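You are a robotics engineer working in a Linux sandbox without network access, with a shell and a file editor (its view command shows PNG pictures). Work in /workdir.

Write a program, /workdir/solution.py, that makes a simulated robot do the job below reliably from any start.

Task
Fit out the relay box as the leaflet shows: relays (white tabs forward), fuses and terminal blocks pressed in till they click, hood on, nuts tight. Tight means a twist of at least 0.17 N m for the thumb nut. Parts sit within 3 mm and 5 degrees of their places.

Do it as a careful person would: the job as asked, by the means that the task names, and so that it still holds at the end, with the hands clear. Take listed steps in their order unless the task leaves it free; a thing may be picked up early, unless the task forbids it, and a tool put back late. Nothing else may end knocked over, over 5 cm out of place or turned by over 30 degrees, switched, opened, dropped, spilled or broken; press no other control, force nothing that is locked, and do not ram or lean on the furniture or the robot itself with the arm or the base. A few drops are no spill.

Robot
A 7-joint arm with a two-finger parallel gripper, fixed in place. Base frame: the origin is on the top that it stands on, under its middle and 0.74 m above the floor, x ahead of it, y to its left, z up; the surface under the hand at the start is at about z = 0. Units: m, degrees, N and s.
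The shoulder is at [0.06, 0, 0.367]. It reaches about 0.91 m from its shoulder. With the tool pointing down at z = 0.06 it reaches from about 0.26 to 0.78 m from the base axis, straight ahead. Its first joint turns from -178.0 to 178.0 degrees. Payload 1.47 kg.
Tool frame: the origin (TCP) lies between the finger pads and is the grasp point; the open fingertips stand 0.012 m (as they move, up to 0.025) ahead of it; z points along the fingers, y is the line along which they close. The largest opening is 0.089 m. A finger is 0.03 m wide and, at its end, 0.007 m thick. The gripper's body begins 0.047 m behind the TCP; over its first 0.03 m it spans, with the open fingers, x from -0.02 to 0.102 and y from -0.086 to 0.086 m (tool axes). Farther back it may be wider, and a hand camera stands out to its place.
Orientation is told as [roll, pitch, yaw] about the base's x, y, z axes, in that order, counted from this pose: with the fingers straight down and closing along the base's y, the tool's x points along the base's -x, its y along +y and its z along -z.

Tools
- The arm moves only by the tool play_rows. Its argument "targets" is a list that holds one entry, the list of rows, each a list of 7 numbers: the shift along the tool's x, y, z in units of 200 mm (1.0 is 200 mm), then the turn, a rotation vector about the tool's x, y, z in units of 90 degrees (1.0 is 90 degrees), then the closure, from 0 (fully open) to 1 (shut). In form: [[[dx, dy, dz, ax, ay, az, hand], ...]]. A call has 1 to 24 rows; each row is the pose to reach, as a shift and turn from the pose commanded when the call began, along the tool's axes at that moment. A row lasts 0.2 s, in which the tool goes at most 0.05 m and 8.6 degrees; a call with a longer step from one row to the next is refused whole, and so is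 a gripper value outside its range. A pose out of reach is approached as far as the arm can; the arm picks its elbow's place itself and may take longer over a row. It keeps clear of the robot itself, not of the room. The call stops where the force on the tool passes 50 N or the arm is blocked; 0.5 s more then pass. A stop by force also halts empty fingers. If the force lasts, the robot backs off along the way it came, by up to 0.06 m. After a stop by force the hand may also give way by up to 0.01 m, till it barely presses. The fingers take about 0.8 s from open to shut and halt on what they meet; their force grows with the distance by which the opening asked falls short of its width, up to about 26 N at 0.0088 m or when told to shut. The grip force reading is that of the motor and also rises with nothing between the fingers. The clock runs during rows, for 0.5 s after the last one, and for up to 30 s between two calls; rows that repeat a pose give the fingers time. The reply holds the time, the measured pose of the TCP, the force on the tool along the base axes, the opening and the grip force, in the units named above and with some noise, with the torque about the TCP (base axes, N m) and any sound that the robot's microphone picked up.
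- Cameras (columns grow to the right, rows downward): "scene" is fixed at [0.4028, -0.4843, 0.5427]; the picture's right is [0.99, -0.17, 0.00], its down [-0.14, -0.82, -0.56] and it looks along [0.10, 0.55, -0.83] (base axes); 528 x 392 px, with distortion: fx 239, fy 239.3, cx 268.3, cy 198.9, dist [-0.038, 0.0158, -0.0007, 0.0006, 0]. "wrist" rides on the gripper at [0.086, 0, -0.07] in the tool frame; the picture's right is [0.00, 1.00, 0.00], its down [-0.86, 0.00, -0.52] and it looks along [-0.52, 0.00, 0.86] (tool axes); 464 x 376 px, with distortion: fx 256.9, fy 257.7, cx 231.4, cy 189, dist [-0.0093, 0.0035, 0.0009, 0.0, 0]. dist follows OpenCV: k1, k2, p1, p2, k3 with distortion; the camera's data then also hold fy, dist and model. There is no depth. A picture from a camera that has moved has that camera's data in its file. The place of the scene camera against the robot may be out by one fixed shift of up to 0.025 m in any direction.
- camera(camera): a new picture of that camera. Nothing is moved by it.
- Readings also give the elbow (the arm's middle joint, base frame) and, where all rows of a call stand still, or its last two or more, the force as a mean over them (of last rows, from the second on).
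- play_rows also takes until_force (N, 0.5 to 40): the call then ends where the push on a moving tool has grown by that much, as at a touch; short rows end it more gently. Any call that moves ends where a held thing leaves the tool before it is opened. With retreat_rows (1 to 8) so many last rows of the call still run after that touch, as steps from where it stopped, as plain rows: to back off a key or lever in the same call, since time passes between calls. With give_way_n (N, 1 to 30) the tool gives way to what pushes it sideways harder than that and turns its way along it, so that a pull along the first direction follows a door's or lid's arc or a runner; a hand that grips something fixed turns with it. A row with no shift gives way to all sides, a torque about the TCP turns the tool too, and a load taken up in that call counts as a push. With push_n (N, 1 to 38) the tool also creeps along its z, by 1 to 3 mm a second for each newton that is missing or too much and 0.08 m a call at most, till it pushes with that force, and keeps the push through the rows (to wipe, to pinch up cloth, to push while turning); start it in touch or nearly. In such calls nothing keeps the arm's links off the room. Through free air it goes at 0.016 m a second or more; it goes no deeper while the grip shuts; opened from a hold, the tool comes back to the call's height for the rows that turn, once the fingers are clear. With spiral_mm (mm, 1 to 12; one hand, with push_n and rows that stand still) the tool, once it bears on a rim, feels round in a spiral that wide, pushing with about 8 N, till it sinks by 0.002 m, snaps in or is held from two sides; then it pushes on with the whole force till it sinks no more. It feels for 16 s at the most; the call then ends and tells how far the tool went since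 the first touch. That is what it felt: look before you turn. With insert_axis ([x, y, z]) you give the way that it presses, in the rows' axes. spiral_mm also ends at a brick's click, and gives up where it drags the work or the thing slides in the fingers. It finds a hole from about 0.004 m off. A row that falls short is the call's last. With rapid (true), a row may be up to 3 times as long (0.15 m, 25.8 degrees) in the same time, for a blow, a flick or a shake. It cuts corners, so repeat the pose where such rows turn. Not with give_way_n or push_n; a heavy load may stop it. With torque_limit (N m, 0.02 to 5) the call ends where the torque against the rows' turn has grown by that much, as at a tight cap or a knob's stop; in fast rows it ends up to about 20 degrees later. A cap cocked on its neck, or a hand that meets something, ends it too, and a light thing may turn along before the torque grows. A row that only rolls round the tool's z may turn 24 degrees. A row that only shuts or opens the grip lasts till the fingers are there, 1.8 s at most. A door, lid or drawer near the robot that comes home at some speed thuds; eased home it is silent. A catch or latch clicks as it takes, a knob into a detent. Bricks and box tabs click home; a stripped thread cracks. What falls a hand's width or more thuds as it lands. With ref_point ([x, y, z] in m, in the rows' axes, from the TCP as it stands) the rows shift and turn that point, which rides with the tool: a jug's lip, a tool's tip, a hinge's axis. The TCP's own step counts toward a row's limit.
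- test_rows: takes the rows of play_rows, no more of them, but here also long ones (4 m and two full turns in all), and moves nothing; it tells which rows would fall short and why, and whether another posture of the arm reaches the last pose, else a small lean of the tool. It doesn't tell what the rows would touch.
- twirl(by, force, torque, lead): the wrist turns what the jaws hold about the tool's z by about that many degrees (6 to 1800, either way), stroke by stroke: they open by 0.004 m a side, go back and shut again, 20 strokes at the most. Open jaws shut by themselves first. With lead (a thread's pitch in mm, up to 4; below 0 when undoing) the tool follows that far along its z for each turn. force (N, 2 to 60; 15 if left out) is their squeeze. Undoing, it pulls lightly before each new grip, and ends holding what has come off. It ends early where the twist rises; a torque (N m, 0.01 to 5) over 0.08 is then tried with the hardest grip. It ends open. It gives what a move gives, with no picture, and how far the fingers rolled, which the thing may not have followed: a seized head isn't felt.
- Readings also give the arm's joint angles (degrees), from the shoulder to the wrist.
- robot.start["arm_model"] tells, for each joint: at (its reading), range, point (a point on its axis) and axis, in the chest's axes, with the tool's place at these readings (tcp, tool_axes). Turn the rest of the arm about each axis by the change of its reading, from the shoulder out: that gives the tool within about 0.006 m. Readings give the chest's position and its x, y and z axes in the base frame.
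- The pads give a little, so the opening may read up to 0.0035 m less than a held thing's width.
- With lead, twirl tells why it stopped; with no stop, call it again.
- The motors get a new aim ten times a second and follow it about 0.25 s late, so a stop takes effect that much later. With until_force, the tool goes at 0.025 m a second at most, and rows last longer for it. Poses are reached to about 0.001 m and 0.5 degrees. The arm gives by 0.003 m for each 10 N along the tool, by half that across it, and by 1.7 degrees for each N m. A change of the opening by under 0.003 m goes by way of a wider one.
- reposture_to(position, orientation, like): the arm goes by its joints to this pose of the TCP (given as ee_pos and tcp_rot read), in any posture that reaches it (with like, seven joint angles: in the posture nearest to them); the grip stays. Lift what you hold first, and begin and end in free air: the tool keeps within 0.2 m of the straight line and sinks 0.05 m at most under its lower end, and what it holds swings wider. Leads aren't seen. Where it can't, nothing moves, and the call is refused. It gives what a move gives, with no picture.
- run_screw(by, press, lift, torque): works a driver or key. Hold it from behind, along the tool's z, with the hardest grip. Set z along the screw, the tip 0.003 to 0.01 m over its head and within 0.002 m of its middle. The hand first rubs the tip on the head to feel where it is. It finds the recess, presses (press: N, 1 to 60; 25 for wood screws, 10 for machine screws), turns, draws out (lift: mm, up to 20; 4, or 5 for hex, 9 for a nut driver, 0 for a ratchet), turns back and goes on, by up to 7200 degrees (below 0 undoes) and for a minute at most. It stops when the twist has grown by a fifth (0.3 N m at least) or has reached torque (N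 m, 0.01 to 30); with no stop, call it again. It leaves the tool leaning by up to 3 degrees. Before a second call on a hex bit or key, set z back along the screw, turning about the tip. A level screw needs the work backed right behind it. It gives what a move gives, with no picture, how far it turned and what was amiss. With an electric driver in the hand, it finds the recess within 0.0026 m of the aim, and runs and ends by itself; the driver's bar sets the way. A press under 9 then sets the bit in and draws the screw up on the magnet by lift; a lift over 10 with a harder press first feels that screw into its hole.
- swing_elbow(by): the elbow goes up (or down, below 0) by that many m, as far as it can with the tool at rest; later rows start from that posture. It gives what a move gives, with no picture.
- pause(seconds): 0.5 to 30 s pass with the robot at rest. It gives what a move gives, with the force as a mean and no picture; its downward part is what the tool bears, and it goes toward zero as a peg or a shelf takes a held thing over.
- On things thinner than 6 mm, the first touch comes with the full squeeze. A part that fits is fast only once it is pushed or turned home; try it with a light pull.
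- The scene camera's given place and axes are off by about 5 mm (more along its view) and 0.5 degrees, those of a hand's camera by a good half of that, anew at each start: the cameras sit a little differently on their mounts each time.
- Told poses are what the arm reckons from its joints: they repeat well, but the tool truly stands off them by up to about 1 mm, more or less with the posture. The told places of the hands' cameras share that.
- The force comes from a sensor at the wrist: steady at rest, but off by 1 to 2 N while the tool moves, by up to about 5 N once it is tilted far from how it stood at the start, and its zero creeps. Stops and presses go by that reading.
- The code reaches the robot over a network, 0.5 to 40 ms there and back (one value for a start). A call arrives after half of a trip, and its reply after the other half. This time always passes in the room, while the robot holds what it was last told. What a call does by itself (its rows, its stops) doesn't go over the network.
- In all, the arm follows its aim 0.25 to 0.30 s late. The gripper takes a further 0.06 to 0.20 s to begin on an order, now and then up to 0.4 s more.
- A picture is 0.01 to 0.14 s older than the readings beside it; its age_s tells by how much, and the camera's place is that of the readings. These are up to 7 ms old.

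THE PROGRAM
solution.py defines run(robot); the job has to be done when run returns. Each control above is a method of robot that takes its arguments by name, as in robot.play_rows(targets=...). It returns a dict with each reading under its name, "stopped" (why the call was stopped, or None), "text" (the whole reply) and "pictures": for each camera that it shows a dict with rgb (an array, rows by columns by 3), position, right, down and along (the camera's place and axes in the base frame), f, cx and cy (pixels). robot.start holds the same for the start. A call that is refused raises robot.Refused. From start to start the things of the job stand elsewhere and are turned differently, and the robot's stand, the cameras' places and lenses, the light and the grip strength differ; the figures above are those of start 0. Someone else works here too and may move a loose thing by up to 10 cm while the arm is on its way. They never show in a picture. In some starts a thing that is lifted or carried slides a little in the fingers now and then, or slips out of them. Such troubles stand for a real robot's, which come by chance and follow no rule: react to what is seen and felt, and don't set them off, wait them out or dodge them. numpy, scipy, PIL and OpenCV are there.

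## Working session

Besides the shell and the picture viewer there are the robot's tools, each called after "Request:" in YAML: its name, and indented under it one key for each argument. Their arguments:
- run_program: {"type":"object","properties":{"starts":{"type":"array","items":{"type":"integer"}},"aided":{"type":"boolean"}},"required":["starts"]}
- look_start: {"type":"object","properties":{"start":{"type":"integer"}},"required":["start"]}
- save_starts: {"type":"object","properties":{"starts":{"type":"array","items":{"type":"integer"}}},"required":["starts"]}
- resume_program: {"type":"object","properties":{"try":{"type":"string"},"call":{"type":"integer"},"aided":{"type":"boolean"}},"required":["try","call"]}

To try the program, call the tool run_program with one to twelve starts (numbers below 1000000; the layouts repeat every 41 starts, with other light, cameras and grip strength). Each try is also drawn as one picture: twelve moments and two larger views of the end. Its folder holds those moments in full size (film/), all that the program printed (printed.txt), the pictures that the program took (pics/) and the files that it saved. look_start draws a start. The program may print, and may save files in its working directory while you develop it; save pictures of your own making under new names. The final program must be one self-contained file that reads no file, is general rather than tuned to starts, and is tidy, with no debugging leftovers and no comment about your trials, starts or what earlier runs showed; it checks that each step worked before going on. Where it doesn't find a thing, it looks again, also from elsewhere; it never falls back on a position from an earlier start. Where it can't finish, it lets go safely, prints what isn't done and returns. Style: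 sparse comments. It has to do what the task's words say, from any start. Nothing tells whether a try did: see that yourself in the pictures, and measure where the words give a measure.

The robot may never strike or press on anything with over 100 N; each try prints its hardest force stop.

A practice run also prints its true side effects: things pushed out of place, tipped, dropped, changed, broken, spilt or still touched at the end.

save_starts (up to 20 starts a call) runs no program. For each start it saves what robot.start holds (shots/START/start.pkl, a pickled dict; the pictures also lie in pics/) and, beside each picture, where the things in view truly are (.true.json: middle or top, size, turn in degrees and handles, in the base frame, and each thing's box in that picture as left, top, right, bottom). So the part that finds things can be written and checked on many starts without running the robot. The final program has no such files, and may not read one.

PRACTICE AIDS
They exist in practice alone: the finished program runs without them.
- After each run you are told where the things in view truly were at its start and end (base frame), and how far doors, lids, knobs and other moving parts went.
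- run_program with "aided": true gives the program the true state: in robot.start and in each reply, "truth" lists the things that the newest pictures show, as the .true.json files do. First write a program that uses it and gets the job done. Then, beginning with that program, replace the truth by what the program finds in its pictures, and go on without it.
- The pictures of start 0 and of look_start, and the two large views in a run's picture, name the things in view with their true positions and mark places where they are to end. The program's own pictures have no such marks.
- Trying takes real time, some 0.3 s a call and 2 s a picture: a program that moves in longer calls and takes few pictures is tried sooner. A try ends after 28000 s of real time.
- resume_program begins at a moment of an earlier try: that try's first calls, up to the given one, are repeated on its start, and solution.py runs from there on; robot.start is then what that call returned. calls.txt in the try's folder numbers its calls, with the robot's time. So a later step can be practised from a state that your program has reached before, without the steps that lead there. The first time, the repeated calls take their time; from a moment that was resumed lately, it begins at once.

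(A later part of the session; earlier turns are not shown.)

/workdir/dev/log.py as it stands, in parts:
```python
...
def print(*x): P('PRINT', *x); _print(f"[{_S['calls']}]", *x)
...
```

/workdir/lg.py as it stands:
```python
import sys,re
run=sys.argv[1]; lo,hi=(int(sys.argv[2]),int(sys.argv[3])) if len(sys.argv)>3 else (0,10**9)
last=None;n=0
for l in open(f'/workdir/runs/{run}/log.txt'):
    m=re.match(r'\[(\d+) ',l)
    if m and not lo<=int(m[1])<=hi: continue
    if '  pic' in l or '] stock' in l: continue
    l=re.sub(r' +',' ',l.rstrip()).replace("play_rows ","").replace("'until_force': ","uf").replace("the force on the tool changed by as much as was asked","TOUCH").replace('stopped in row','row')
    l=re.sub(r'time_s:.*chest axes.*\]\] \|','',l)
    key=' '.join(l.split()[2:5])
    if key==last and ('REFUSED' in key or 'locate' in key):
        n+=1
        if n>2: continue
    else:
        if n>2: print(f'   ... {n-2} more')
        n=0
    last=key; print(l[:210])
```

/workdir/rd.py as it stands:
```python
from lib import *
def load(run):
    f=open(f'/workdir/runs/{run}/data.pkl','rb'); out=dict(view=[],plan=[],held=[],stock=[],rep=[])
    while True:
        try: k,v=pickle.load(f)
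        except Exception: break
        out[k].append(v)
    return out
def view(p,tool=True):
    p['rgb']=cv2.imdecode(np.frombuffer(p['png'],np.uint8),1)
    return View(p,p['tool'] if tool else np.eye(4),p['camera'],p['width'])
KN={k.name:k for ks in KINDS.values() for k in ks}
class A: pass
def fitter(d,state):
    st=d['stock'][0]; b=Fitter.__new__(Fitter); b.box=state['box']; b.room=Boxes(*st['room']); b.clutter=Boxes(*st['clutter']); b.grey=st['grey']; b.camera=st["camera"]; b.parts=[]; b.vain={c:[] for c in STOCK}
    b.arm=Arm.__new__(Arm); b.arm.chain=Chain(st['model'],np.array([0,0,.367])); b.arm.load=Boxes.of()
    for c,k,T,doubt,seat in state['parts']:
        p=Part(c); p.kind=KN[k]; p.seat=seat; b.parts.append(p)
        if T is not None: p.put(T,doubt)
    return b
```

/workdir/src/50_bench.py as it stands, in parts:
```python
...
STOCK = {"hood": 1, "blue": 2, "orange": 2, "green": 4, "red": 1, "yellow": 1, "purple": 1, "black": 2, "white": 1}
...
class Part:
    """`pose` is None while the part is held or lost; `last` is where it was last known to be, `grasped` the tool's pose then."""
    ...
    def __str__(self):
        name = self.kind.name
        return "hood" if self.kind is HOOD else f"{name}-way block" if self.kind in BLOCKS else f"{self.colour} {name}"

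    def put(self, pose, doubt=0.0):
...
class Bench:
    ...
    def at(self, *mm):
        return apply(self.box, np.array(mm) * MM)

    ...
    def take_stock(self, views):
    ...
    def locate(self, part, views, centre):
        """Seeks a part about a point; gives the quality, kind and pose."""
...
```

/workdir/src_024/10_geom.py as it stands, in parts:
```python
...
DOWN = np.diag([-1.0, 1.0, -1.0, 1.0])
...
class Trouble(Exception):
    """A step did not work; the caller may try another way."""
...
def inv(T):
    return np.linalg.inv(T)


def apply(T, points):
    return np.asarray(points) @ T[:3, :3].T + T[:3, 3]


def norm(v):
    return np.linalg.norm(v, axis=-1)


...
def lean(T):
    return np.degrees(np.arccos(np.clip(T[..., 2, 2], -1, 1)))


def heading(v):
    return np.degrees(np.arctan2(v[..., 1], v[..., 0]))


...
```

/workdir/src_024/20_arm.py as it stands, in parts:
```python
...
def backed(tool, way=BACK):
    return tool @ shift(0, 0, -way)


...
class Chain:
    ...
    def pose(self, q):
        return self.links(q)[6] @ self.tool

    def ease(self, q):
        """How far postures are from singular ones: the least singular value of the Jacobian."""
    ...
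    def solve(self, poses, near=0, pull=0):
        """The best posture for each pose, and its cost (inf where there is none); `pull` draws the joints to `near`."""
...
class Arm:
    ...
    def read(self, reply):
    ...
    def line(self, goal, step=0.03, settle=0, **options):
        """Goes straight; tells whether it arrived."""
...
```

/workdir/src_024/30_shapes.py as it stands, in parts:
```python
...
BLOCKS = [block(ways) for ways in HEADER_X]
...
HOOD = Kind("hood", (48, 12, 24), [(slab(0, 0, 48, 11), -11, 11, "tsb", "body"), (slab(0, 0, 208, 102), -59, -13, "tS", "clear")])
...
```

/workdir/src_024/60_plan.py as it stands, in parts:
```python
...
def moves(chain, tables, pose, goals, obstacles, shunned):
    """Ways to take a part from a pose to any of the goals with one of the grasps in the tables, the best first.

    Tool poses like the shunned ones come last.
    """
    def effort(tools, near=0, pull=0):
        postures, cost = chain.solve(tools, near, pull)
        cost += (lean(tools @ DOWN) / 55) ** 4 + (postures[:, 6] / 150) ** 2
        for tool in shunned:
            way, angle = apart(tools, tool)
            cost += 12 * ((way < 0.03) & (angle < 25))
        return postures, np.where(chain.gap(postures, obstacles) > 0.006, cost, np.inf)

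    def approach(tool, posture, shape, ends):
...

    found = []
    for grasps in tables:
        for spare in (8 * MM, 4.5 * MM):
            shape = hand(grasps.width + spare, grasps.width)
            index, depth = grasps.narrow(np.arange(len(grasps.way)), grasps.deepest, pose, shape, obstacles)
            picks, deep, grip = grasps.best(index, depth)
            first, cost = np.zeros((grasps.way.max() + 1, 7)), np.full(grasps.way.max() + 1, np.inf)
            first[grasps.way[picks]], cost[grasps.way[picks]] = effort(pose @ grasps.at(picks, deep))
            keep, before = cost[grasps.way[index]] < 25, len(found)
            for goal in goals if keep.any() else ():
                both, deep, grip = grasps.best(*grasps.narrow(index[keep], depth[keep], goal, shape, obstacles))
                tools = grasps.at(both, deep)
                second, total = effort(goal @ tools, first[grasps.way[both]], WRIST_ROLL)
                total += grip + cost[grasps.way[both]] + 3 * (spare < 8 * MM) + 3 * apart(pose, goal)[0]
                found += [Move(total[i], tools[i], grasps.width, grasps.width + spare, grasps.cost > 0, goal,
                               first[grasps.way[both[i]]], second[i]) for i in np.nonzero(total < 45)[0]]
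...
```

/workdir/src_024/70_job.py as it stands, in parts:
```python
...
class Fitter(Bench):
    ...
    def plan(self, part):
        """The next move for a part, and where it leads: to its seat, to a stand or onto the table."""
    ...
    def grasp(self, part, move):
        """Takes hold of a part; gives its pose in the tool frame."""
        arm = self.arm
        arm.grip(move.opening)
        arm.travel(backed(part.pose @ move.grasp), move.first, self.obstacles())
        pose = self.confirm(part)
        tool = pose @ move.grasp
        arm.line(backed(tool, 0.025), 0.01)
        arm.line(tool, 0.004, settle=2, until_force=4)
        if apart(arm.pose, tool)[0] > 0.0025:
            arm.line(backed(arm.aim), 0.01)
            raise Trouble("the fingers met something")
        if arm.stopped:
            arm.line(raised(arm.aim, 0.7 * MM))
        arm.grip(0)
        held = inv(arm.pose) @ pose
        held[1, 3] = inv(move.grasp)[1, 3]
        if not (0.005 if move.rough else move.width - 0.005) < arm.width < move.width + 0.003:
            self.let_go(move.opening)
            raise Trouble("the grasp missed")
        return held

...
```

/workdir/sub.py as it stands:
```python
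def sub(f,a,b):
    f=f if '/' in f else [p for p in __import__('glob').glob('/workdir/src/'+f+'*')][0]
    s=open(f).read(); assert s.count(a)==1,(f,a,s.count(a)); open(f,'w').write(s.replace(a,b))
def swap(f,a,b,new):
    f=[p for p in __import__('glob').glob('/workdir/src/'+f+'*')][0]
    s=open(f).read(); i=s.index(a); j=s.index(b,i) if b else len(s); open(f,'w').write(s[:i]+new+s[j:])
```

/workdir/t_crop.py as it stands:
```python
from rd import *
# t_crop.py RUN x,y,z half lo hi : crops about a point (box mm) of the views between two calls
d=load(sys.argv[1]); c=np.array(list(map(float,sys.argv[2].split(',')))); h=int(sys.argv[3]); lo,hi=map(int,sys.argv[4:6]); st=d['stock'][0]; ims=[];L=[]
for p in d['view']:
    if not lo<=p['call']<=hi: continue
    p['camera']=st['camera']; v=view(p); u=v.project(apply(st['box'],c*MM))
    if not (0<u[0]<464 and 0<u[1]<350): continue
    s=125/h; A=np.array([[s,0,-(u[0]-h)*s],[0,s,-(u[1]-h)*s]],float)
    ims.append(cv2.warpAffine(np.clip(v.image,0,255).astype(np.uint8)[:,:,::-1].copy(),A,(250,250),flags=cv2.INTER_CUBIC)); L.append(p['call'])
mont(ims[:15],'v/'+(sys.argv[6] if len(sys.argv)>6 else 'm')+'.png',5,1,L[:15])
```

View /workdir/v/m.png

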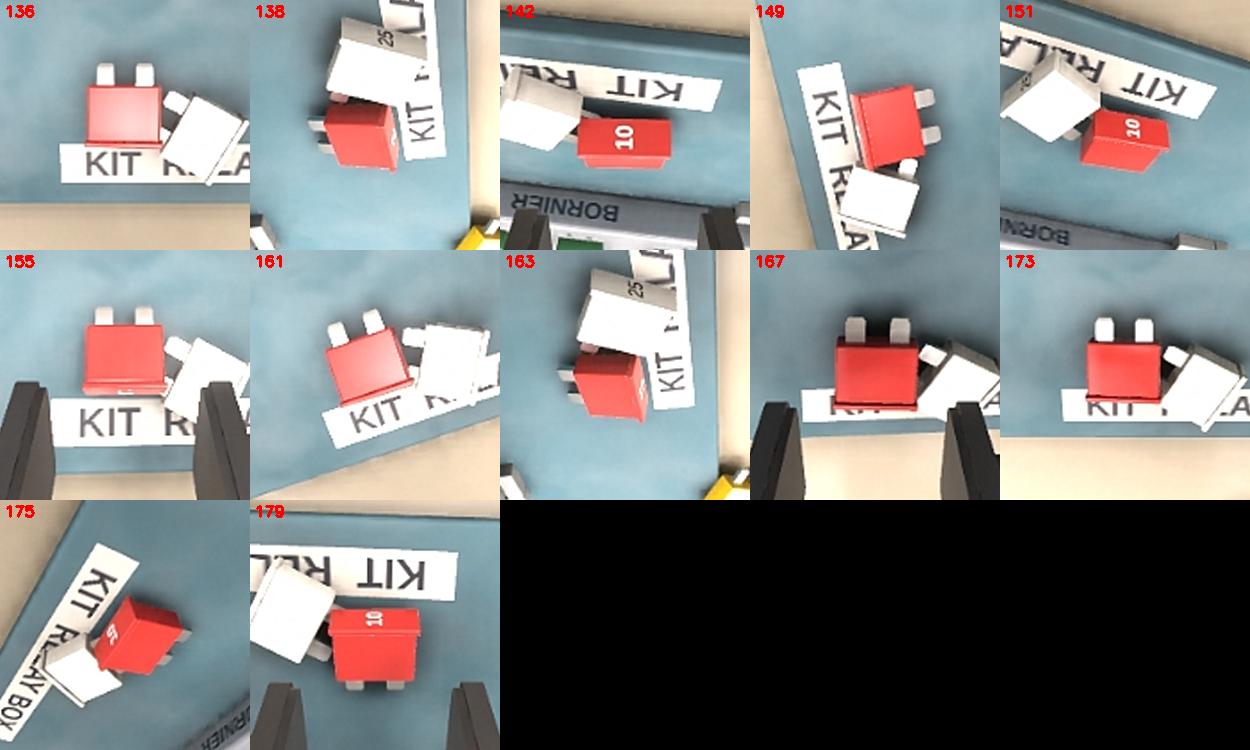

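```bash
cd /workdir; export OMP_NUM_THREADS=1 OPENBLAS_NUM_THREADS=1; cat > t_q4.py <<'E'
from rd import *
import glob
np.set_printoptions(precision=0,suppress=True,linewidth=200)
for run in sorted(glob.glob('runs/01[789]_start*')+glob.glob('runs/02[04]_start*')):
    d=load(run[5:])
    if not d['stock']: continue
    b=fitter(d,d['stock'][0]); ch=b.arm.chain; L=open(run+'/log.txt').read().split('\n')
    for p in d['view']:
        if 'confirm' in p['who']:
            T=backed(p['tool'],-.04); q,c=ch.solve(T)
            if q[0,3]>156:
                nxt=[l for l in L if 'PRINT' in l and p['call']<=int(l[1:].split()[0])<=p['call']+5]
                print(run[5:],p['call'],T[:3,3]*1e3,'r %.0f tilt %.0f'%(1e3*norm((T[:3,3]-ch.points[0])[:2]),lean(T@DOWN)),q[0],'c%.1f e%.3f'%(c[0],ch.ease(q[0])),nxt[:1])
E
python t_q4.py
```

```text
017_start41 158 [327.  -9.  34.] r 267 tilt 3 [-12.  20.  -4. 164. -44.  -6. -34.] c0.2 e0.012 []
017_start41 307 [364. -93.  42.] r 318 tilt 0 [-16.  19.  -0. 158.   2.   3.  58.] c0.0 e0.020 []
017_start41 403 [346. 169.  86.] r 333 tilt 0 [ 28.  10.   2. 157.  -3.  14.  78.] c0.0 e0.020 []
017_start41 454 [ 310. -106.   30.] r 271 tilt 15 [-64.  27.  14. 164. -46. -13. -50.] c0.3 e0.015 []
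017_start44 614 [263. 139.  38.] r 246 tilt 0 [  36.   17.  -14.  167.  -46.   -6. -146.] c0.4 e0.010 ['[619 983s] PRINT black nut: no clear way']
017_start48 49 [ 172. -143.   51.] r 182 tilt 0 [ -49.   16.   14.  162.  129.   -5. -110.] c1.1 e0.008 []
017_start48 137 [   6. -333.   30.] r 338 tilt 42 [ -64.   52.   -2.  157.   47.  -57. -146.] c0.1 e0.032 []
017_start48 345 [ 230. -220.   34.] r 278 tilt 0 [-53.  19.  -2. 164. -13.  -3.  78.] c0.1 e0.018 []
017_start48 447 [ 181. -261.   42.] r 288 tilt 0 [-65.  17.  -0. 163.  -1.  -0.  70.] c0.0 e0.018 []
017_start48 557 [380.  11.  86.] r 320 tilt 0 [  1.   8.   1. 159.  -1.  13. -82.] c0.0 e0.019 []
017_start48 581 [282. -66.  38.] r 231 tilt 0 [ -26.   18.   22.  169.   50.   -9. -142.] c0.7 e0.010 []
017_start48 609 [240.  45.  37.] r 185 tilt 0 [ 31.  19.   1. 160. 130.  -0. 130.] c1.0 e0.011 []
017_start51 200 [279. 123.  35.] r 251 tilt 7 [ 25.  17.   1. 164. -16.   6.   6.] c0.1 e0.019 []
017_start51 307 [290.  32.  37.] r 232 tilt 13 [  7.  15.   1. 164.   7.  14.   2.] c0.0 e0.024 []
017_start51 440 [344. -33.  43.] r 286 tilt 0 [ -7.  17.   1. 164.   2.  -0.   2.] c0.0 e0.017 []
017_start51 564 [ 273. -138.   30.] r 254 tilt 0 [-36.  20.  14. 165.  46.  -7.  -6.] c0.3 e0.012 []
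017_start51 589 [218. 125.  39.] r 201 tilt 0 [  32.   20.   -9.  158. -129.   -4.   34.] c1.1 e0.010 []
017_start52 391 [180. 203.  44.] r 236 tilt 15 [ 39.  14.  18. 164.  47.  13.  18.] c0.2 e0.018 []
017_start52 468 [ 39. 265.  38.] r 266 tilt 0 [ 88.  18.  -5. 164. -45.  -2.  42.] c0.2 e0.011 []
017_start56 25 [272.  55.  53.] r 219 tilt 15 [ 11.  10.   4. 166. -45.  18. -10.] c0.3 e0.022 []
017_start56 379 [309. -15.  43.] r 249 tilt 0 [  1.  16.   9. 167.  48.  -3. -50.] c0.4 e0.009 []
017_start56 484 [ 92. 292.  86.] r 293 tilt 0 [ 77.   5.   6. 164.  -3.  11. -42.] c0.1 e0.016 ['[488 803s] PRINT hood: no clear way']
017_start56 505 [ 84. 304.  87.] r 305 tilt 0 [ 86.   6.  -1. 162.  -0.  12. -42.] c0.0 e0.016 ['[509 834s] PRINT hood: no clear way']
017_start56 525 [ 72. 320.  87.] r 320 tilt 0 [ 86.   8.   2. 159.  -1.  13. -38.] c0.0 e0.019 ['[529 862s] PRINT hood: no clear way']
017_start56 546 [ 62. 330.  87.] r 330 tilt 1 [ 91.   9.  -1. 158.   4.  12. -42.] c0.0 e0.018 ['[550 892s] PRINT hood: no clear way']
017_start56 628 [ 60. 331.  87.] r 331 tilt 1 [ 84.   9.   5. 158.  -1.  12. -38.] c0.0 e0.018 ['[632 1016s] PRINT hood: no clear way']
017_start60 48 [300.  -1.  52.] r 240 tilt 0 [  7.  12.   6. 169.  48.  -2.  22.] c0.6 e0.008 []
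017_start60 90 [334. -41.  52.] r 277 tilt 0 [  5.  14.  -5. 164.  34.   2. -30.] c0.1 e0.012 []
017_start60 363 [307. 101.  66.] r 266 tilt 0 [ 57.  10. -23. 166.  45.   6.  34.] c0.3 e0.011 []
017_start60 443 [242. 276.  86.] r 330 tilt 0 [ 56.   9.   1. 157.  -1.  13. -78.] c0.0 e0.020 []
017_start60 466 [248. -42.  31.] r 193 tilt 16 [-18.  17.   5. 165. 131.  15. -30.] c1.1 e0.020 []
017_start60 496 [ 331. -101.   38.] r 290 tilt 0 [-20.  18.  -1. 163.  -1.  -1.  18.] c0.0 e0.019 []
017_start62 47 [288. 232.  52.] r 326 tilt 0 [  45.   17.    0.  157.   -0.    5. -110.] c0.0 e0.019 []
017_start62 325 [320. 191.  43.] r 323 tilt 0 [ 35.  19.   0. 157.  -2.   4.  22.] c0.0 e0.020 []
017_start62 452 [188. 246.  38.] r 278 tilt 0 [ 67.  18.   2. 164.  22.  -2. -26.] c0.1 e0.016 []
017_start64 47 [ 310. -193.   43.] r 316 tilt 0 [-38.  19.   0. 158.   0.   3. 114.] c0.0 e0.020 []
017_start64 89 [369. -54.  51.] r 314 tilt 0 [-12.  16.   1. 159.  -1.   5. 110.] c0.0 e0.019 []
017_start64 426 [ 282. -140.   30.] r 262 tilt 0 [-33.  21.  11. 164.  42.  -6.  14.] c0.2 e0.013 []
017_start64 452 [158.  81.  38.] r 127 tilt 40 [ -25.   26.   32.  164.   -5.   33. -158.] c0.5 e0.049 []
017_start67 473 [319. -87.  38.] r 274 tilt 0 [-23.  18.  -3. 164. -29.  -2.  22.] c0.1 e0.014 []
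017_start67 518 [376.  20.  38.] r 316 tilt 0 [  4.  20.   0. 158.   2.   2.  -2.] c0.0 e0.021 []
017_start68 68 [379. -71.  51.] r 327 tilt 0 [-12.  17.  -0. 157.   0.   6.  14.] c0.0 e0.020 []
017_start68 112 [ 300. -122.   26.] r 269 tilt 3 [-23.  20.  -2. 164.   5.  -1. -18.] c0.0 e0.021 []
017_start68 475 [236. -79.  31.] r 193 tilt 40 [-51.  24.   1. 158.  57.  39.  -2.] c0.2 e0.041 ['[475 750s] PRINT 5-way block: it is no longer where it was']
017_start68 491 [183. -67.  31.] r 140 tilt 30 [-28.  18.   2. 166. -12.  26.   2.] c0.1 e0.040 []
017_start68 552 [252. 275.  87.] r 335 tilt 0 [ 51.  10.   4. 156.  -1.  14. -62.] c0.0 e0.020 []
017_start68 577 [193.   7.  33.] r 133 tilt 12 [ -47.   26.   10.  164. -133.   -2.   62.] c1.1 e0.015 []
017_start68 631 [179. 190.  38.] r 224 tilt 0 [ 47.  18.  24. 170.  49.  -9.   2.] c0.8 e0.010 []
018_start53 306 [343. -44.  34.] r 286 tilt 2 [ -7.  19.  -1. 161.  -1.   2. -18.] c0.0 e0.020 []
018_start53 490 [312. 205.  86.] r 325 tilt 0 [ 34.   9.   4. 158.  -2.  13.  86.] c0.0 e0.019 []
018_start53 512 [242. -37.  35.] r 186 tilt 21 [-10.  16.  -2. 165.  16.  21. -34.] c0.1 e0.031 []
018_start54 47 [310. -85.  43.] r 264 tilt 0 [-27.  16.  -3. 165. -43.  -2. 114.] c0.2 e0.011 []
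018_start54 88 [  -2. -300.   51.] r 307 tilt 0 [ -99.   16.   -2.  160.    2.    4. -130.] c0.0 e0.018 []
018_start54 256 [ 115. -320.   46.] r 325 tilt 0 [-80.  19.  -0. 156.  -0.   5.  10.] c0.0 e0.020 []
018_start54 300 [ 115. -317.   46.] r 322 tilt 0 [-80.  18.  -0. 157.   0.   5.  10.] c0.0 e0.020 []
018_start55 56 [224. -29.  43.] r 166 tilt 0 [ 11.  17.  -2. 164. 133.   1. -30.] c1.1 e0.011 []
018_start55 192 [317.  65.  47.] r 265 tilt 0 [ 26.  15.  -1. 165.  43.   0. -18.] c0.2 e0.011 []
018_start55 234 [320. 116.  47.] r 285 tilt 0 [ 20.  15.   0. 164. -14.   1.  34.] c0.1 e0.015 []
018_start55 257 [188. 116.  38.] r 173 tilt 24 [ 40.  15.  -3. 166.  34.  24.  -2.] c0.2 e0.030 []
018_start55 300 [320. 116.  46.] r 285 tilt 0 [ 28.  16.  -1. 164.  14.   0.  14.] c0.1 e0.016 []
018_start57 25 [ 313. -157.   43.] r 297 tilt 0 [-33.  17.   1. 162.  -1.   1.  26.] c0.0 e0.018 []
018_start57 469 [347. 170.  86.] r 333 tilt 0 [ 34.  10.  -3. 157.   2.  14.  74.] c0.0 e0.020 []
018_start57 492 [283. -10.  38.] r 223 tilt 0 [-17.  19.  28. 171.  49. -11. -98.] c0.9 e0.011 []
018_start69 435 [381.  -2.  85.] r 321 tilt 0 [ -3.   8.   2. 159.  -2.  12.  74.] c0.0 e0.018 []
018_start69 511 [ 231. -172.   38.] r 242 tilt 0 [-42.  18. -15. 168. -46.  -6. -10.] c0.5 e0.010 []
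018_start72 487 [311. 205.  86.] r 324 tilt 0 [ 36.   9.   3. 159.  -2.  13.  86.] c0.0 e0.019 []
018_start72 511 [229. -23.  34.] r 170 tilt 13 [ 28.  16. -18. 171.  47.   9. 106.] c0.9 e0.015 []
018_start72 561 [309. -42.  38.] r 253 tilt 0 [ -9.  18.  11. 166.  46.  -5.   6.] c0.3 e0.010 []
018_start73 531 [343.  82.  38.] r 295 tilt 0 [ 16.  19.  -0. 162.   0.  -0. -14.] c0.0 e0.019 []
018_start75 567 [196. 143.  36.] r 197 tilt 24 [ 36.  17.   5. 162.  16.  25. -18.] c0.0 e0.035 []
018_start78 50 [189.  -3.  43.] r 129 tilt 40 [ 22.  20.  -5. 162. -20.  38.  -2.] c0.0 e0.050 ['[54 108s] PRINT blue relay: it slipped out of the fingers']
018_start78 110 [ 325. -170.   51.] r 315 tilt 0 [-31.  16.  -1. 159.   3.   5. 134.] c0.0 e0.018 []
018_start78 199 [214. -65.  35.] r 167 tilt 3 [ -47.   21.    2.  162. -132.   -1.  154.] c1.0 e0.012 []
018_start78 291 [376. -72.  47.] r 324 tilt 0 [-12.  18.  -1. 157.   3.   5.  30.] c0.0 e0.020 []
018_start78 335 [ 343. -110.   46.] r 303 tilt 0 [-22.  17.   0. 161.  -3.   2.  26.] c0.0 e0.018 []
018_start78 433 [378. -75.  47.] r 327 tilt 0 [ -15.   19.    1.  156.   -3.    5. -146.] c0.0 e0.020 []
018_start78 456 [ 212. -156.   37.] r 218 tilt 13 [-36.  15.  -6. 165.  28.  13.  -6.] c0.2 e0.021 []
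018_start78 503 [376. -72.  47.] r 324 tilt 0 [-14.  18.   1. 157.  -2.   5.  34.] c0.0 e0.020 []
018_start78 524 [341.  43.  43.] r 284 tilt 0 [ 13.  17.  -1. 164.  11.  -1.  -2.] c0.1 e0.017 []
018_start78 563 [327.  99.  43.] r 285 tilt 0 [ 21.  17.  -0. 164.   2.  -0. -70.] c0.0 e0.017 []
018_start78 584 [ 212. -255.   34.] r 297 tilt 0 [-59.  20.  -0. 161.  -2.  -0.  90.] c0.0 e0.020 []
018_start79 49 [303. -46.  52.] r 248 tilt 0 [-23.  13.  -1. 168. -49.  -0.  58.] c0.5 e0.008 ['[53 106s] PRINT blue relay: it slipped out of the fingers']
018_start79 67 [303. -46.  51.] r 247 tilt 0 [  0.  13.   2. 168.  48.  -1. -14.] c0.5 e0.008 []
018_start79 456 [246.  27.  43.] r 188 tilt 0 [  -3.   18.   -7.  160. -129.   -3.  -34.] c1.0 e0.010 []
018_start79 500 [240. 275.  86.] r 329 tilt 1 [ 52.   9.   4. 158.  -1.  13. -78.] c0.0 e0.019 []
018_start79 527 [176.  -7.  31.] r 116 tilt 40 [ -2.  23.   2. 161.  -7.  36.   2.] c0.0 e0.054 []
018_start97 46 [273.  55.  53.] r 220 tilt 15 [ 14.  10.   1. 166. -42.  18. -10.] c0.3 e0.022 []
018_start97 344 [309. -15.  42.] r 250 tilt 0 [ -1.  16.  10. 167.  48.  -4. -50.] c0.4 e0.009 []
018_start97 408 [ 92. 293.  86.] r 294 tilt 0 [ 85.   5.  -1. 164.   2.  11. -46.] c0.1 e0.015 []
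018_start97 460 [209.  25.  38.] r 152 tilt 0 [ 36.  18.  -7. 165. 139.   3. -66.] c1.3 e0.014 []
019_start58 461 [311. 205.  86.] r 324 tilt 0 [ 39.   8.   0. 158.  -2.  13.  86.] c0.0 e0.019 []
019_start58 509 [237.  13.  38.] r 178 tilt 0 [ -16.   19.    1.  162. -130.    1.    2.] c1.0 e0.011 []
019_start59 90 [ 236. -229.   51.] r 289 tilt 0 [-52.  15.  -1. 163.  -0.   2. -62.] c0.0 e0.016 []
019_start59 321 [ 183. -279.   42.] r 305 tilt 0 [-66.  18.   0. 160.   2.   2.  14.] c0.0 e0.019 []
019_start59 419 [273. -84.  38.] r 229 tilt 0 [-12.  18. -23. 169. -50.  -9. 126.] c0.7 e0.010 []
019_start61 504 [375. -42.  86.] r 318 tilt 0 [ -3.   8.  -4. 159.   1.  13. -86.] c0.0 e0.018 []
019_start61 527 [ 212. -191.   38.] r 244 tilt 0 [-54.  18.  15. 167.  47.  -6. 114.] c0.5 e0.010 []
019_start63 364 [177. 274.  42.] r 298 tilt 0 [ 67.  18.  -0. 161.  -2.   1.   6.] c0.0 e0.018 []
019_start63 471 [170. 214.  38.] r 240 tilt 0 [ 67.  17. -17. 168. -48.  -7.  86.] c0.5 e0.010 []
019_start65 108 [331. -89.  52.] r 286 tilt 0 [-19.  14.   0. 164.  -2.   2. -82.] c0.1 e0.015 []
019_start65 499 [208. -30.  35.] r 151 tilt 0 [ 18.  19.  -9. 165. 138.   4. -58.] c1.3 e0.015 []
019_start65 652 [311. 205.  86.] r 324 tilt 0 [ 35.   9.   4. 158.  -2.  13.  86.] c0.0 e0.019 []
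019_start65 676 [316.  18.  38.] r 256 tilt 0 [  2.  18.  -9. 166. -44.  -4.   6.] c0.3 e0.011 []
019_start65 702 [274.  47.  38.] r 219 tilt 0 [ -1.  18.  27. 171.  48. -11. -98.] c1.0 e0.011 []
019_start66 429 [311. 205.  86.] r 324 tilt 0 [ 39.   9.   0. 158.  -2.  13.  86.] c0.0 e0.019 []
019_start66 476 [322. -78.  38.] r 274 tilt 0 [-22.  18.  -4. 164. -34.  -2.  22.] c0.1 e0.013 []
019_start70 479 [333.  68.  45.] r 281 tilt 0 [ 20.  16.  -0. 164.  21.  -0. -70.] c0.1 e0.015 []
019_start70 561 [ 283. -143.   30.] r 265 tilt 0 [-32.  20.   9. 164.  37.  -5.  -6.] c0.2 e0.014 []
019_start70 587 [317.  14.  38.] r 258 tilt 0 [  6.  18.   9. 166.  43.  -4. -66.] c0.3 e0.011 []
019_start71 498 [365.  26.  86.] r 306 tilt 0 [ 10.   7.  -5. 162.   1.  12. -86.] c0.0 e0.017 []
019_start71 524 [ 174. -136.   37.] r 178 tilt 0 [ -71.   19.    2.  162. -132.    1.   58.] c1.0 e0.012 []
019_start76 309 [251. -10.  38.] r 191 tilt 35 [-33.  18.   8. 164.  71.  32.  -2.] c0.5 e0.032 ['[309 505s] PRINT 3-way block: it is no longer where it was']
019_start76 324 [289. -38.  38.] r 233 tilt 15 [ -4.  16.  -4. 162. -14.  17.  -6.] c0.0 e0.027 []
019_start76 386 [ 274. -132.   35.] r 252 tilt 0 [ -33.   19.   13.  166.   46.   -6. -118.] c0.3 e0.011 []
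019_start76 447 [240. 275.  86.] r 329 tilt 0 [ 53.   9.   3. 158.  -1.  13. -78.] c0.0 e0.020 []
019_start76 472 [176. 124.  38.] r 170 tilt 0 [ 70.  18.  -4. 163. 132.   2. -58.] c1.1 e0.012 []
019_start76 540 [203.  80.  38.] r 163 tilt 0 [ 55.  18.  -6. 164. 135.   2. -42.] c1.1 e0.013 []
019_start77 588 [312. 207.  86.] r 326 tilt 0 [ 37.   9.   2. 158.  -2.  13.  86.] c0.0 e0.019 []
019_start77 612 [225.  18.  38.] r 166 tilt 0 [ 30.  18.  -4. 164. 133.   2. -10.] c1.1 e0.012 ['[615 884s] PRINT black nut: the fingers met something']
019_start77 623 [225.  18.  38.] r 166 tilt 0 [ 31.  18.  -5. 164. 133.   2.  22.] c1.1 e0.012 []
019_start80 158 [ 349. -101.   51.] r 306 tilt 0 [-20.  16.   0. 160.  -2.   4. -26.] c0.0 e0.018 []
019_start80 458 [326. -45.  43.] r 270 tilt 0 [-20.  17.  -1. 164. -41.  -1.  42.] c0.2 e0.011 []
019_start80 477 [312. 206.  86.] r 325 tilt 1 [ 44.   9.  -4. 158.   3.  14.  82.] c0.0 e0.020 []
019_start80 498 [247.  79.  38.] r 203 tilt 0 [ 30.  20.   9. 157. 129.  -4. -26.] c1.1 e0.010 []
019_start81 25 [ 111. -294.   44.] r 298 tilt 0 [-79.  17.  -0. 162.   2.   1.  10.] c0.0 e0.018 []
019_start81 378 [ 186. -126.   43.] r 178 tilt 0 [ -30.   17.    3.  162.  131.   -1. -118.] c1.0 e0.010 []
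019_start81 511 [ 230. -255.   43.] r 307 tilt 0 [-56.  18.  -1. 160.  -3.   2. -54.] c0.0 e0.019 []
019_start81 681 [ 206. -211.   37.] r 257 tilt 0 [-57.  18. -10. 165. -46.  -4.  90.] c0.3 e0.010 []
019_start81 711 [204. -35.  38.] r 149 tilt 0 [ -41.   18.    8.  165. -142.    4.   62.] c1.3 e0.015 []
020_start100 90 [ 236. -228.   52.] r 288 tilt 0 [-52.  14.  -0. 164.  -2.   2. -62.] c0.1 e0.016 []
020_start100 354 [ 183. -279.   43.] r 305 tilt 0 [-65.  18.  -1. 160.   2.   2.  14.] c0.0 e0.019 []
020_start100 416 [275. -87.  37.] r 232 tilt 10 [-13.  15.  -4. 165.  25.  10.  -6.] c0.1 e0.019 []
020_start100 463 [ 189. -224.   38.] r 258 tilt 0 [-63.  18.  -9. 165. -46.  -4.  -2.] c0.2 e0.010 []
020_start104 429 [177. 274.  43.] r 298 tilt 0 [ 67.  18.  -0. 161.   1.   1.   6.] c0.0 e0.018 []
020_start104 516 [170. 214.  37.] r 240 tilt 0 [ 57.  18.  17. 168.  46.  -7.  22.] c0.5 e0.011 []
020_start111 67 [ 356. -142.   43.] r 328 tilt 0 [-26.  20.   1. 156.   1.   4.  70.] c0.0 e0.021 []
020_start111 452 [334.  71.  44.] r 283 tilt 0 [ 11.  16.   0. 164. -13.  -0. -46.] c0.1 e0.016 []
020_start111 533 [ 284. -143.   30.] r 265 tilt 0 [-33.  20.  -8. 164. -34.  -5.  14.] c0.2 e0.015 []
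020_start111 561 [315.  13.  38.] r 255 tilt 0 [  2.  18. -11. 166. -47.  -4.  18.] c0.3 e0.010 []
020_start112 554 [365.  25.  87.] r 306 tilt 0 [ 12.   6.  -6. 162.   1.  12. -86.] c0.0 e0.017 []
020_start112 606 [ 168. -140.   38.] r 177 tilt 0 [ -31.   18.   -2.  162.  131.    1. -142.] c1.1 e0.012 []
020_start117 312 [ 275. -133.   34.] r 253 tilt 0 [-29.  19. -14. 166. -46.  -6. -50.] c0.3 e0.011 []
020_start117 333 [252.  18.  42.] r 193 tilt 0 [  -4.   18.   -8.  160. -129.   -3.   34.] c1.1 e0.010 []
020_start117 395 [240. 275.  86.] r 329 tilt 0 [ 52.   9.   4. 158.  -1.  13. -78.] c0.0 e0.019 []
020_start117 421 [203.  80.  38.] r 164 tilt 0 [ 57.  18.  -7. 164. 133.   3. -62.] c1.1 e0.013 ['[421 696s] PRINT black nut: it is no longer where it was']
020_start117 438 [253.  54.  38.] r 201 tilt 0 [   8.   21.   -9.  157. -129.   -4. -142.] c1.1 e0.010 []
020_start117 465 [174. 124.  38.] r 168 tilt 0 [ 73.  18.  -5. 163. 133.   2. -62.] c1.1 e0.012 []
020_start118 503 [311. 205.  86.] r 324 tilt 0 [ 37.   9.   2. 158.  -2.  13.  86.] c0.0 e0.019 []
020_start118 522 [313. 207.  86.] r 327 tilt 0 [ 42.   9.  -2. 158.   3.  13.  82.] c0.0 e0.019 []
020_start118 546 [224.  18.  38.] r 165 tilt 0 [ 33.  18.  -6. 164. 133.   3.  -2.] c1.1 e0.013 ['[549 890s] PRINT black nut: the fingers met something']
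020_start118 563 [225.  18.  38.] r 166 tilt 0 [ -20.   18.    6.  164. -133.    3.   -2.] c1.1 e0.013 []
020_start121 89 [ 347. -101.   51.] r 304 tilt 0 [-18.  16.  -1. 161.   1.   3. -26.] c0.0 e0.017 []
020_start121 381 [326. -45.  43.] r 270 tilt 0 [-19.  17.  -1. 164. -42.  -1.  42.] c0.2 e0.011 []
020_start121 441 [311. 205.  85.] r 324 tilt 0 [ 36.   9.   3. 158.  -2.  13.  86.] c0.0 e0.019 []
020_start121 464 [246.  77.  37.] r 201 tilt 0 [ 31.  21.   8. 157. 130.  -4.  10.] c1.1 e0.011 []
020_start122 30 [ 111. -294.   44.] r 299 tilt 0 [-80.  17.   0. 161.   2.   2.   6.] c0.0 e0.018 []
020_start122 523 [ 185. -127.   43.] r 178 tilt 0 [ -30.   17.    3.  162.  132.   -1. -118.] c1.0 e0.010 []
020_start122 568 [ 206. -211.   38.] r 256 tilt 0 [-54.  18.  10. 165.  46.  -4. -22.] c0.3 e0.010 []
020_start122 597 [201. -39.  38.] r 146 tilt 0 [ -41.   18.    7.  165. -143.    4.   82.] c1.4 e0.015 []
020_start96 51 [222. -28.  43.] r 165 tilt 0 [ -33.   16.    3.  164. -133.    1.   14.] c1.1 e0.011 []
020_start96 211 [320. 114.  47.] r 284 tilt 0 [ 22.  15.  -0. 164.  -8.   1.  30.] c0.1 e0.016 []
020_start96 232 [184. 114.  37.] r 168 tilt 24 [ 51.  15. -11. 166.  41.  25.  -6.] c0.3 e0.030 []
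020_start96 275 [320. 114.  47.] r 284 tilt 0 [ 19.  16.   0. 164. -14.   1.  34.] c0.1 e0.016 []
020_start96 412 [317.  64.  46.] r 265 tilt 0 [ 26.  15.  -0. 165.  44.  -0. -18.] c0.2 e0.010 []
020_start96 479 [317. 114.  46.] r 281 tilt 0 [ 19.  16.   0. 164. -19.   1.  38.] c0.1 e0.015 []
020_start96 502 [ 95. 282.  35.] r 284 tilt 0 [ 84.  19.  -0. 163.   3.  -2. -54.] c0.0 e0.019 []
020_start96 522 [210. 282.  42.] r 320 tilt 0 [ 62.  19.  -0. 158.   0.   3.  78.] c0.0 e0.020 []
020_start96 545 [233.  97.  44.] r 198 tilt 0 [  25.   19.  -12.  158. -130.   -5.   54.] c1.1 e0.010 []
020_start99 522 [311. 205.  86.] r 324 tilt 0 [ 37.   8.   2. 158.  -2.  13.  86.] c0.0 e0.019 []
020_start99 588 [238.  13.  38.] r 179 tilt 0 [ 24.  19.  -2. 162. 131.   1.   6.] c1.0 e0.012 []
024_start164 159 [328. -10.  34.] r 268 tilt 3 [-12.  20.  -4. 164. -44.  -6. -34.] c0.2 e0.012 []
024_start164 310 [364. -93.  44.] r 318 tilt 0 [-16.  19.  -1. 158.   3.   4.  58.] c0.0 e0.020 []
024_start164 406 [346. 170.  86.] r 333 tilt 0 [ 28.  10.   2. 157.  -3.  13.  78.] c0.0 e0.020 []
024_start164 453 [ 314. -104.   32.] r 274 tilt 15 [-68.  27.  18. 163. -47. -10. -30.] c0.3 e0.015 []
024_start169 448 [275. 240.  86.] r 323 tilt 1 [ 51.   8.  -2. 159.  -1.  13.  94.] c0.0 e0.019 []
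024_start169 472 [249.  35.  38.] r 192 tilt 0 [  -3.   20.   -4.  159. -130.   -2.  -22.] c1.0 e0.011 []
024_start169 499 [214.  63.  38.] r 166 tilt 0 [ 47.  18.  -5. 164. 133.   2.  26.] c1.1 e0.013 []
024_start172 344 [339. -18.  44.] r 279 tilt 0 [  3.  16.  -1. 164.  24.   0.  66.] c0.1 e0.015 []
024_start172 364 [328. -62.  44.] r 276 tilt 0 [ -6.  16.   0. 164.  30.  -0.  10.] c0.1 e0.013 []
024_start172 403 [276. 240.  86.] r 323 tilt 0 [ 47.   8.   1. 159.  -1.  13.  94.] c0.0 e0.019 []
024_start172 455 [195. -90.  30.] r 162 tilt 0 [ -65.   21.   10.  164. -135.    5.   66.] c1.1 e0.015 []
024_start178 33 [223. -29.  43.] r 166 tilt 0 [ 12.  17.  -2. 164. 134.   1. -34.] c1.1 e0.011 []
024_start178 166 [317.  66.  47.] r 265 tilt 0 [ 26.  15.  -0. 165.  44.   0. -18.] c0.2 e0.010 []
024_start178 209 [320. 116.  47.] r 285 tilt 0 [ 28.  16.  -0. 164.  14.   1.  14.] c0.1 e0.016 []
024_start178 231 [187. 116.  38.] r 172 tilt 30 [ 29.  17.   3. 162.  25.  30.   2.] c0.0 e0.039 []
024_start178 295 [320.  66.  47.] r 268 tilt 0 [ 27.  15.  -1. 164.  44.   0. -18.] c0.2 e0.011 []
024_start178 321 [186. 383.  38.] r 403 tilt 32 [  95.   42.  -18.  156.   -0.  -47. -158.] c0.4 e0.037 []
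024_start178 348 [317. 116.  47.] r 282 tilt 0 [ 30.  15.  -1. 164.  19.   1.  10.] c0.1 e0.015 []
024_start178 370 [ 94. 285.  36.] r 287 tilt 0 [ 82.  19.   1. 163.  -1.  -2. -50.] c0.0 e0.019 []
024_start178 412 [210. 284.  43.] r 321 tilt 0 [ 62.  19.  -0. 157.  -0.   4.  78.] c0.0 e0.020 []
024_start178 433 [232.  98.  45.] r 198 tilt 0 [  24.   19.  -11.  158. -130.   -5.   54.] c1.1 e0.010 []
024_start184 469 [375. -43.  86.] r 318 tilt 0 [ -2.   8.  -5. 159.   1.  13.  94.] c0.0 e0.019 []
024_start184 492 [ 221. -198.   40.] r 255 tilt 0 [ -54.   17.   -9.  166.  -47.   -4. -150.] c0.3 e0.010 []
024_start188 108 [330. -89.  51.] r 285 tilt 0 [-14.  14.  -1. 164.  13.   2. -94.] c0.1 e0.015 []
024_start188 398 [209. -30.  36.] r 152 tilt 0 [ 18.  18.  -9. 165. 138.   4. -58.] c1.3 e0.015 []
024_start188 478 [311. 204.  86.] r 324 tilt 0 [ 36.   9.   3. 158.  -2.  13.  86.] c0.0 e0.019 []
024_start188 500 [277.  50.  38.] r 222 tilt 20 [ 27.  16.  -9. 161. -26.  21. -10.] c0.1 e0.029 []
024_start188 548 [315.  17.  38.] r 256 tilt 0 [  1.  18.  -9. 165. -47.  -4.  -2.] c0.3 e0.010 []
024_start193 440 [334.  68.  45.] r 282 tilt 0 [  8.  16.  -0. 164. -23.  -0. -38.] c0.1 e0.015 []
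024_start193 543 [ 285. -143.   30.] r 267 tilt 0 [-32.  20.  -8. 165. -32.  -6.  -6.] c0.2 e0.015 []
024_start193 568 [315.  13.  38.] r 255 tilt 0 [  1.  18. -10. 165. -47.  -4.  18.] c0.3 e0.010 []
024_start197 498 [316. 138.  86.] r 291 tilt 0 [ 34.   5.  -5. 165.   2.  10. -14.] c0.1 e0.015 []
024_start198 528 [196. 143.  36.] r 197 tilt 26 [ 29.  18.   8. 161.  25.  27. -18.] c0.1 e0.035 []
024_start200 471 [312. 206.  86.] r 325 tilt 0 [ 39.   9.   0. 158.  -2.  13.  86.] c0.0 e0.019 []
024_start200 542 [224.  18.  37.] r 165 tilt 0 [ 34.  18.  -7. 164. 134.   3.  18.] c1.1 e0.013 ['[545 1037s] PRINT black nut: the fingers met something']
024_start200 555 [224.  18.  37.] r 165 tilt 0 [ -19.   18.    6.  164. -134.    3. -150.] c1.1 e0.013 ['[558 1059s] PRINT black nut: the fingers met something']
024_start200 568 [224.  18.  38.] r 165 tilt 0 [ 33.  18.  -7. 164. 133.   3. -42.] c1.1 e0.013 ['[571 1080s] PRINT black nut: the fingers met something']
024_start200 600 [224.  17.  38.] r 165 tilt 0 [ -22.   18.    8.  164. -133.    3.   82.] c1.1 e0.013 []
024_start201 32 [189.  -3.  42.] r 129 tilt 40 [ 23.  20.  -6. 162. -19.  37.  -2.] c0.0 e0.049 []
024_start201 134 [ 326. -169.   52.] r 315 tilt 0 [-33.  16.  -0. 159.  -3.   5. -42.] c0.0 e0.018 []
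024_start201 159 [216. -66.  38.] r 169 tilt 25 [-27.  15.  -2. 166.  38.  25.  -2.] c0.3 e0.030 []
024_start201 206 [ 341. -107.   46.] r 301 tilt 0 [-21.  17.  -0. 161.  -2.   2.  26.] c0.0 e0.018 []
024_start201 249 [ 273. -181.   47.] r 279 tilt 0 [-49.  15.   1. 164. -29.   1.  26.] c0.1 e0.013 []
024_start201 315 [ 273. -180.   46.] r 279 tilt 0 [-49.  16.   1. 164. -29.   1.  26.] c0.1 e0.014 []
024_start201 338 [ 214. -156.   37.] r 219 tilt 13 [-35.  15.  -6. 165.  28.  14.  -6.] c0.2 e0.022 []
024_start201 382 [ 341. -107.   46.] r 301 tilt 0 [-21.  17.  -0. 161.  -2.   2.  26.] c0.0 e0.018 []
024_start201 421 [341.  44.  44.] r 285 tilt 0 [  8.  16.  -0. 164.  -5.  -0.  10.] c0.1 e0.017 []
024_start201 441 [327. 100.  44.] r 285 tilt 0 [ 20.  16.  -0. 164.  -3.   0. -66.] c0.1 e0.017 []
024_start201 462 [ 213. -255.   36.] r 298 tilt 0 [-58.  19.  -1. 161.   0.  -1. -94.] c0.0 e0.020 []
```

```bash
cd /workdir; export OMP_NUM_THREADS=1 OPENBLAS_NUM_THREADS=1; python - <<'E'
from sub import *
sub('60','''    Tool poses like the shunned ones come last.
    """
    def effort(tools, near=0, pull=0):''','''    Tool poses like the shunned ones come last, and so does grasping from the same direction.
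    """
    def effort(tools, near=0, pull=0, grasping=False):''')
sub('60','''            cost += 12 * ((way < 0.03) & (angle < 25))
''','''            cost += (way < 0.03) * (12 * (angle < 25) + 5 * grasping * (tools[:, :3, 2] @ tool[:3, 2] > 0.97))
''')
sub('60','''effort(pose @ grasps.at(picks, deep))''','''effort(pose @ grasps.at(picks, deep), grasping=True)''')
sub('70','''            arm.line(backed(arm.aim), 0.01)
            raise Trouble("the fingers met something")''','''            why = "the fingers met something" if arm.stopped else "the arm fell short"
            arm.line(backed(arm.aim), 0.01)
            raise Trouble(why)''')
sub('50','''        name = self.kind.name
        return "hood" if self.kind is HOOD else f"{name}-way block" if self.kind in BLOCKS else f"{self.colour} {name}"
''','''        if self.kind in BLOCKS:
            return "terminal block" if self.last is None else f"{self.kind.name}-way block"
        return "hood" if self.kind is HOOD else f"{self.colour} {self.kind.name}"
''')
E
cat > t_nb2.py <<'E'
from rd import *
np.set_printoptions(precision=0,suppress=True,linewidth=200)
d=load('024_start200'); st=[p for p in d['plan'] if p['call']==517][0]; b=fitter(d,st); p=b.parts[st['part']]
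for i in range(5):
    m,w=b.plan(p); T=p.pose@m.grasp; print(w,round(m.cost,1),'tilt %.0f'%lean(T@DOWN),'yaw %.0f'%heading(T[:3,0]),m.first,apply(inv(b.box),m.goal[:3,3])*1e3); p.shunned.append(T)
E
python t_nb2.py
cat > t_w4.py <<'E'
from rd import *
d=load('024_start175'); st=d['stock'][0]; b=fitter(d,st); b.parts=[Part(c) for c,n in STOCK.items() for _ in range(n)]
V=[]
for p in d['view']:
    p['camera']=st['camera']
    if 'find_fixture' in p['who']: V.append(view(p))
b.take_stock(V[-9:]); print(b.grey)
for p in b.parts: print(p, None if p.pose is None else (apply(inv(b.box),p.last)*1e3).round(), end=' | ')
w=b.parts[-1]
for calls in ((22,25),(31,34),(40,43)):
    q,k,T=b.locate(w,[view(p) for p in d['view'] if p['call'] in calls],w.last); print(calls,q,apply(inv(b.box),T[:3,3])*1e3,lean(T))
E
python t_w4.py
```

```text
seat 9.1 tilt 0 yaw 105 [  21.   10.  -24.  161. -158.  -11.   50.] [87. 17. 84.]
seat 14.1 tilt 0 yaw -105 [ -9.  10.  25. 161. 157. -11. -38.] [87. 17. 84.]
stand 6.6 tilt 30 yaw -15 [  7.  10.  -8. 160.  12.  41.   2.] [ 100. -340.    9.]
stand 6.7 tilt 30 yaw 45 [ 17.   8.   3. 162. -20.  39.  -6.] [ 100. -340.    9.]
stand 6.8 tilt 20 yaw 15 [  0.   1.   8. 169.  -5.  29.  -2.] [ 100. -340.    9.]
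[ 4.74 -0.17 -0.06]
hood [-244.   25.   68.] | blue relay [420. -42.  19.] | blue relay [330. -14.  29.] | orange relay [148.   1.  30.] | orange relay [  17. -152.   30.] | 4-way block [184. -72.  25.] | 6-way block [264. -65.  24.] | 3-way block [-145. -136.   25.] | 5-way block [ 388. -172.   24.] | red fuse [309.  21.  13.] | yellow fuse [356. -62.  13.] | purple fuse [  66. -174.   14.] | black nut [-280.  -75.   18.] | black nut [-183.  121.   19.] | white fuse [375. 134.  13.] | (22, 25) 0.6916196323453182 [374.46 133.01  13.25] 89.94645612492975
(31, 34) 0.7172680836117811 [374.89 133.12  12.98] 89.91788068794402
(40, 43) 0.7022901047646881 [374.81 133.4   13.26] 89.89050230757212
```

```bash
cd /workdir; export OMP_NUM_THREADS=1 OPENBLAS_NUM_THREADS=1; time python t_insp.py $(ls -d runs/01[89]_start* runs/02[04]_start* | sed 's/runs\///' | grep -v -E "start(102|106|175)") 2>&1 | tail -40
```

```text
019_start58 608 black old 0.25 new 0.28 n2 [-50. -45.  39.] d2 e155 lean 90
019_start58 610 black old 0.28 new 0.26 n3 [-46. -47.  39.] d3 e158 lean 90
019_start58 614 black old 0.00 new 0.00 n2 [-376. -190.   16.] d16 e216 lean 90
019_start58 622 black old 0.00 new 0.34 n2 [-107.    7.   39.] d48 e105 lean 90
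019_start58 626 black old 0.00 new 0.00 n2 [-68.  -2.  86.] d4 e130 lean 90
019_start58 630 black old 0.37 new 0.37 n2 [-33.  11.  86.] d0 e128 lean 90
019_start58 632 black old 0.19 new 0.19 n3 [-35.  11.  86.] d0 e128 lean 90
019_start58 636 black old 0.37 new 0.36 n2 [  2. -48.  32.] d1 e176 lean 180
019_start58 638 black old 0.34 new 0.34 n3 [  2. -47.  33.] d3 e175 lean 180
019_start58 643 black old 0.38 new 0.41 n2 [  0. -45.  77.] d5 e182 lean 37
019_start58 645 black old 0.38 new 0.36 n3 [  1. -47.  33.] d1 e174 lean 180
019_start58 649 black old 0.30 new 0.41 n2 [ 22. -45.  83.] d6 e195 lean 106
019_start58 651 black old 0.07 new 0.07 n3 [ 24. -41.  84.] d0 e193 lean 90
019_start58 657 black old 0.42 new 0.41 n2 [ -1. -45.  74.] d0 e180 lean 90
019_start58 659 black old 0.36 new 0.32 n3 [  1. -45.  68.] d4 e179 lean 139
019_start58 667 black old 0.33 new 0.32 n2 [-19. -41.  39.] d0 e162 lean 90
019_start58 669 black old 0.32 new 0.30 n3 [-65. -41.  39.] d2 e150 lean 90
019_start58 673 black old 0.00 new 0.00 n2 [-398. -170.   20.] d8 e238 lean 90
019_start58 692 black old 0.30 new 0.29 n2 [-36.  16.  79.] d0 e120 lean 180
019_start58 694 black old 0.23 new 0.22 n3 [-33.  20.  79.] d1 e119 lean 180
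019_start58 698 black old 0.46 new 0.43 n2 [-95.  72.  40.] d2 e44 lean 90
019_start58 700 black old 0.44 new 0.44 n3 [-85.  72.  39.] d0 e42 lean 90
019_start58 710 black old 0.47 new 0.47 n2 [-85.  73.  38.] d2 e41 lean 90
019_start58 712 black old 0.51 new 0.51 n3 [-92.  73.  39.] d0 e43 lean 90
019_start58 722 black old 0.50 new 0.02 n2 [-97.  76.  39.] d0 e42 lean 90
019_start58 724 black old 0.47 new 0.41 n3 [-92.  79.  32.] d11 e35 lean 180
019_start81 198 white old 0.73 new 0.67 n2 [349. -49.  13.] d10 e14 lean 87
020_start117 426 black old -0.01 new 0.00 n2 [-166. -132.   20.] d21 e24 lean 90
020_start96 138 white old 0.00 new 0.00 n2 [  64. -201.   11.] d1 e97 lean 180
020_start96 296 white old 0.02 new 0.04 n2 [-431.  -39.   11.] d6 e430 lean 63
020_start96 304 white old 0.00 new 0.26 n2 [-372. -196.    7.] d57 e357 lean 87
020_start96 308 white old 0.00 new 0.14 n2 [-406. -192.    7.] d22 e396 lean 90
020_start96 326 white old 0.32 new 0.26 n2 [ -13. -148.   13.] d1 e6 lean 90
020_start96 328 white old 0.46 new 0.46 n3 [ -11. -149.   13.] d0 e3 lean 87
024_start178 22 white old 0.49 new 0.49 n2 [ -11. -149.   13.] d0 e3 lean 87
024_start178 24 white old 0.55 new 0.55 n3 [ -11. -149.   13.] d0 e3 lean 87
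024_start178 314 white old 0.35 new 0.35 n2 [ -11. -149.   13.] d0 e3 lean 87
024_start178 316 white old 0.47 new 0.47 n3 [ -11. -149.   13.] d0 e3 lean 87
024_start184 514 black old 0.45 new 0.45 n2 [ -16. -157.   17.] d0 e0 lean 0
024_start184 516 black old 0.53 new 0.53 n3 [ -16. -158.   17.] d0 e0 lean 0
real	2m44.368s
user	4m54.667s
sys	0m23.528s
```

```bash
cd /workdir; export OMP_NUM_THREADS=1 OPENBLAS_NUM_THREADS=1; ls runs/019_start58; python lg.py 019_start58 520 612 | grep -v -E "swing|REFUSED|more" | cut -c1-160 | head -40; python t_crop.py 019_start58 -92,73,39 70 696 730
```

```text
calls.txt
data.pkl
film
film.png
log.txt
pics
printed.txt
solution.py
[529 954s] {} [ 58.4 178.7 729.8] F [ 1.7 3.4 -2.9] w25.0 row 4: the force on the tool passed its limit at 50 N (the readi
[529 954s] PRINT black nut: row 4: the force on the tool passed its limit at 50 N (the readings are from after the stop); the commanded pose is now the measured
[530 955s] pause {'seconds': 1} [ 59.8 178. 729.6] F [ 2.1 3. -2.3] w25.0
[533 957s] {} [ 58.6 182.1 731.5] F [ 3.5 4. -7. ] w25.0 row 5: the arm was blocked (hand on something outside); the comm
[537 967s] {uf3} [ 100.3 -339. 71.2] F [ 2.4 1.8 -0.6] w25.0 row 18: the arm was blocked (hand on something outside); the com
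[539 969s] {} [ 95.1 -338.3 77.5] F [ 2.2 1.7 -0.8] w36.7 row 3: the arm was blocked (hand on something outside); the comm
[540 972s] {uf8} [ 88.1 -311.7 103.8] F [ 2.2 2. -0.5] w36.7 pop, thud, thud, thud
[541 973s] {} [ 88.3 -311.3 129.1] F [ 2.2 2. -0.7] w36.7 thud
[556 994s] locate black nut q0.45 [30.1 29.6 85.9] lean 165 1 from 24
[556 994s] locate black nut q0.00 [26.9 60.7 83. ] lean 0 1 from 47
[556 994s] locate black nut q0.30 [-114.5 33.5 38.7] lean 90 1 from 10
[596 1071s] PRINT black nut: it could not be made out
[601 1089s] locate black nut q0.39 [-48.3 -38.7 39.1] lean 90 2 from 15
[603 1096s] locate black nut q0.35 [-58.3 -42.2 68.3] lean 114 3 from 29
[603 1096s] locate black nut q0.00 [-48.8 45.9 85.8] lean 90 3 from 42
```

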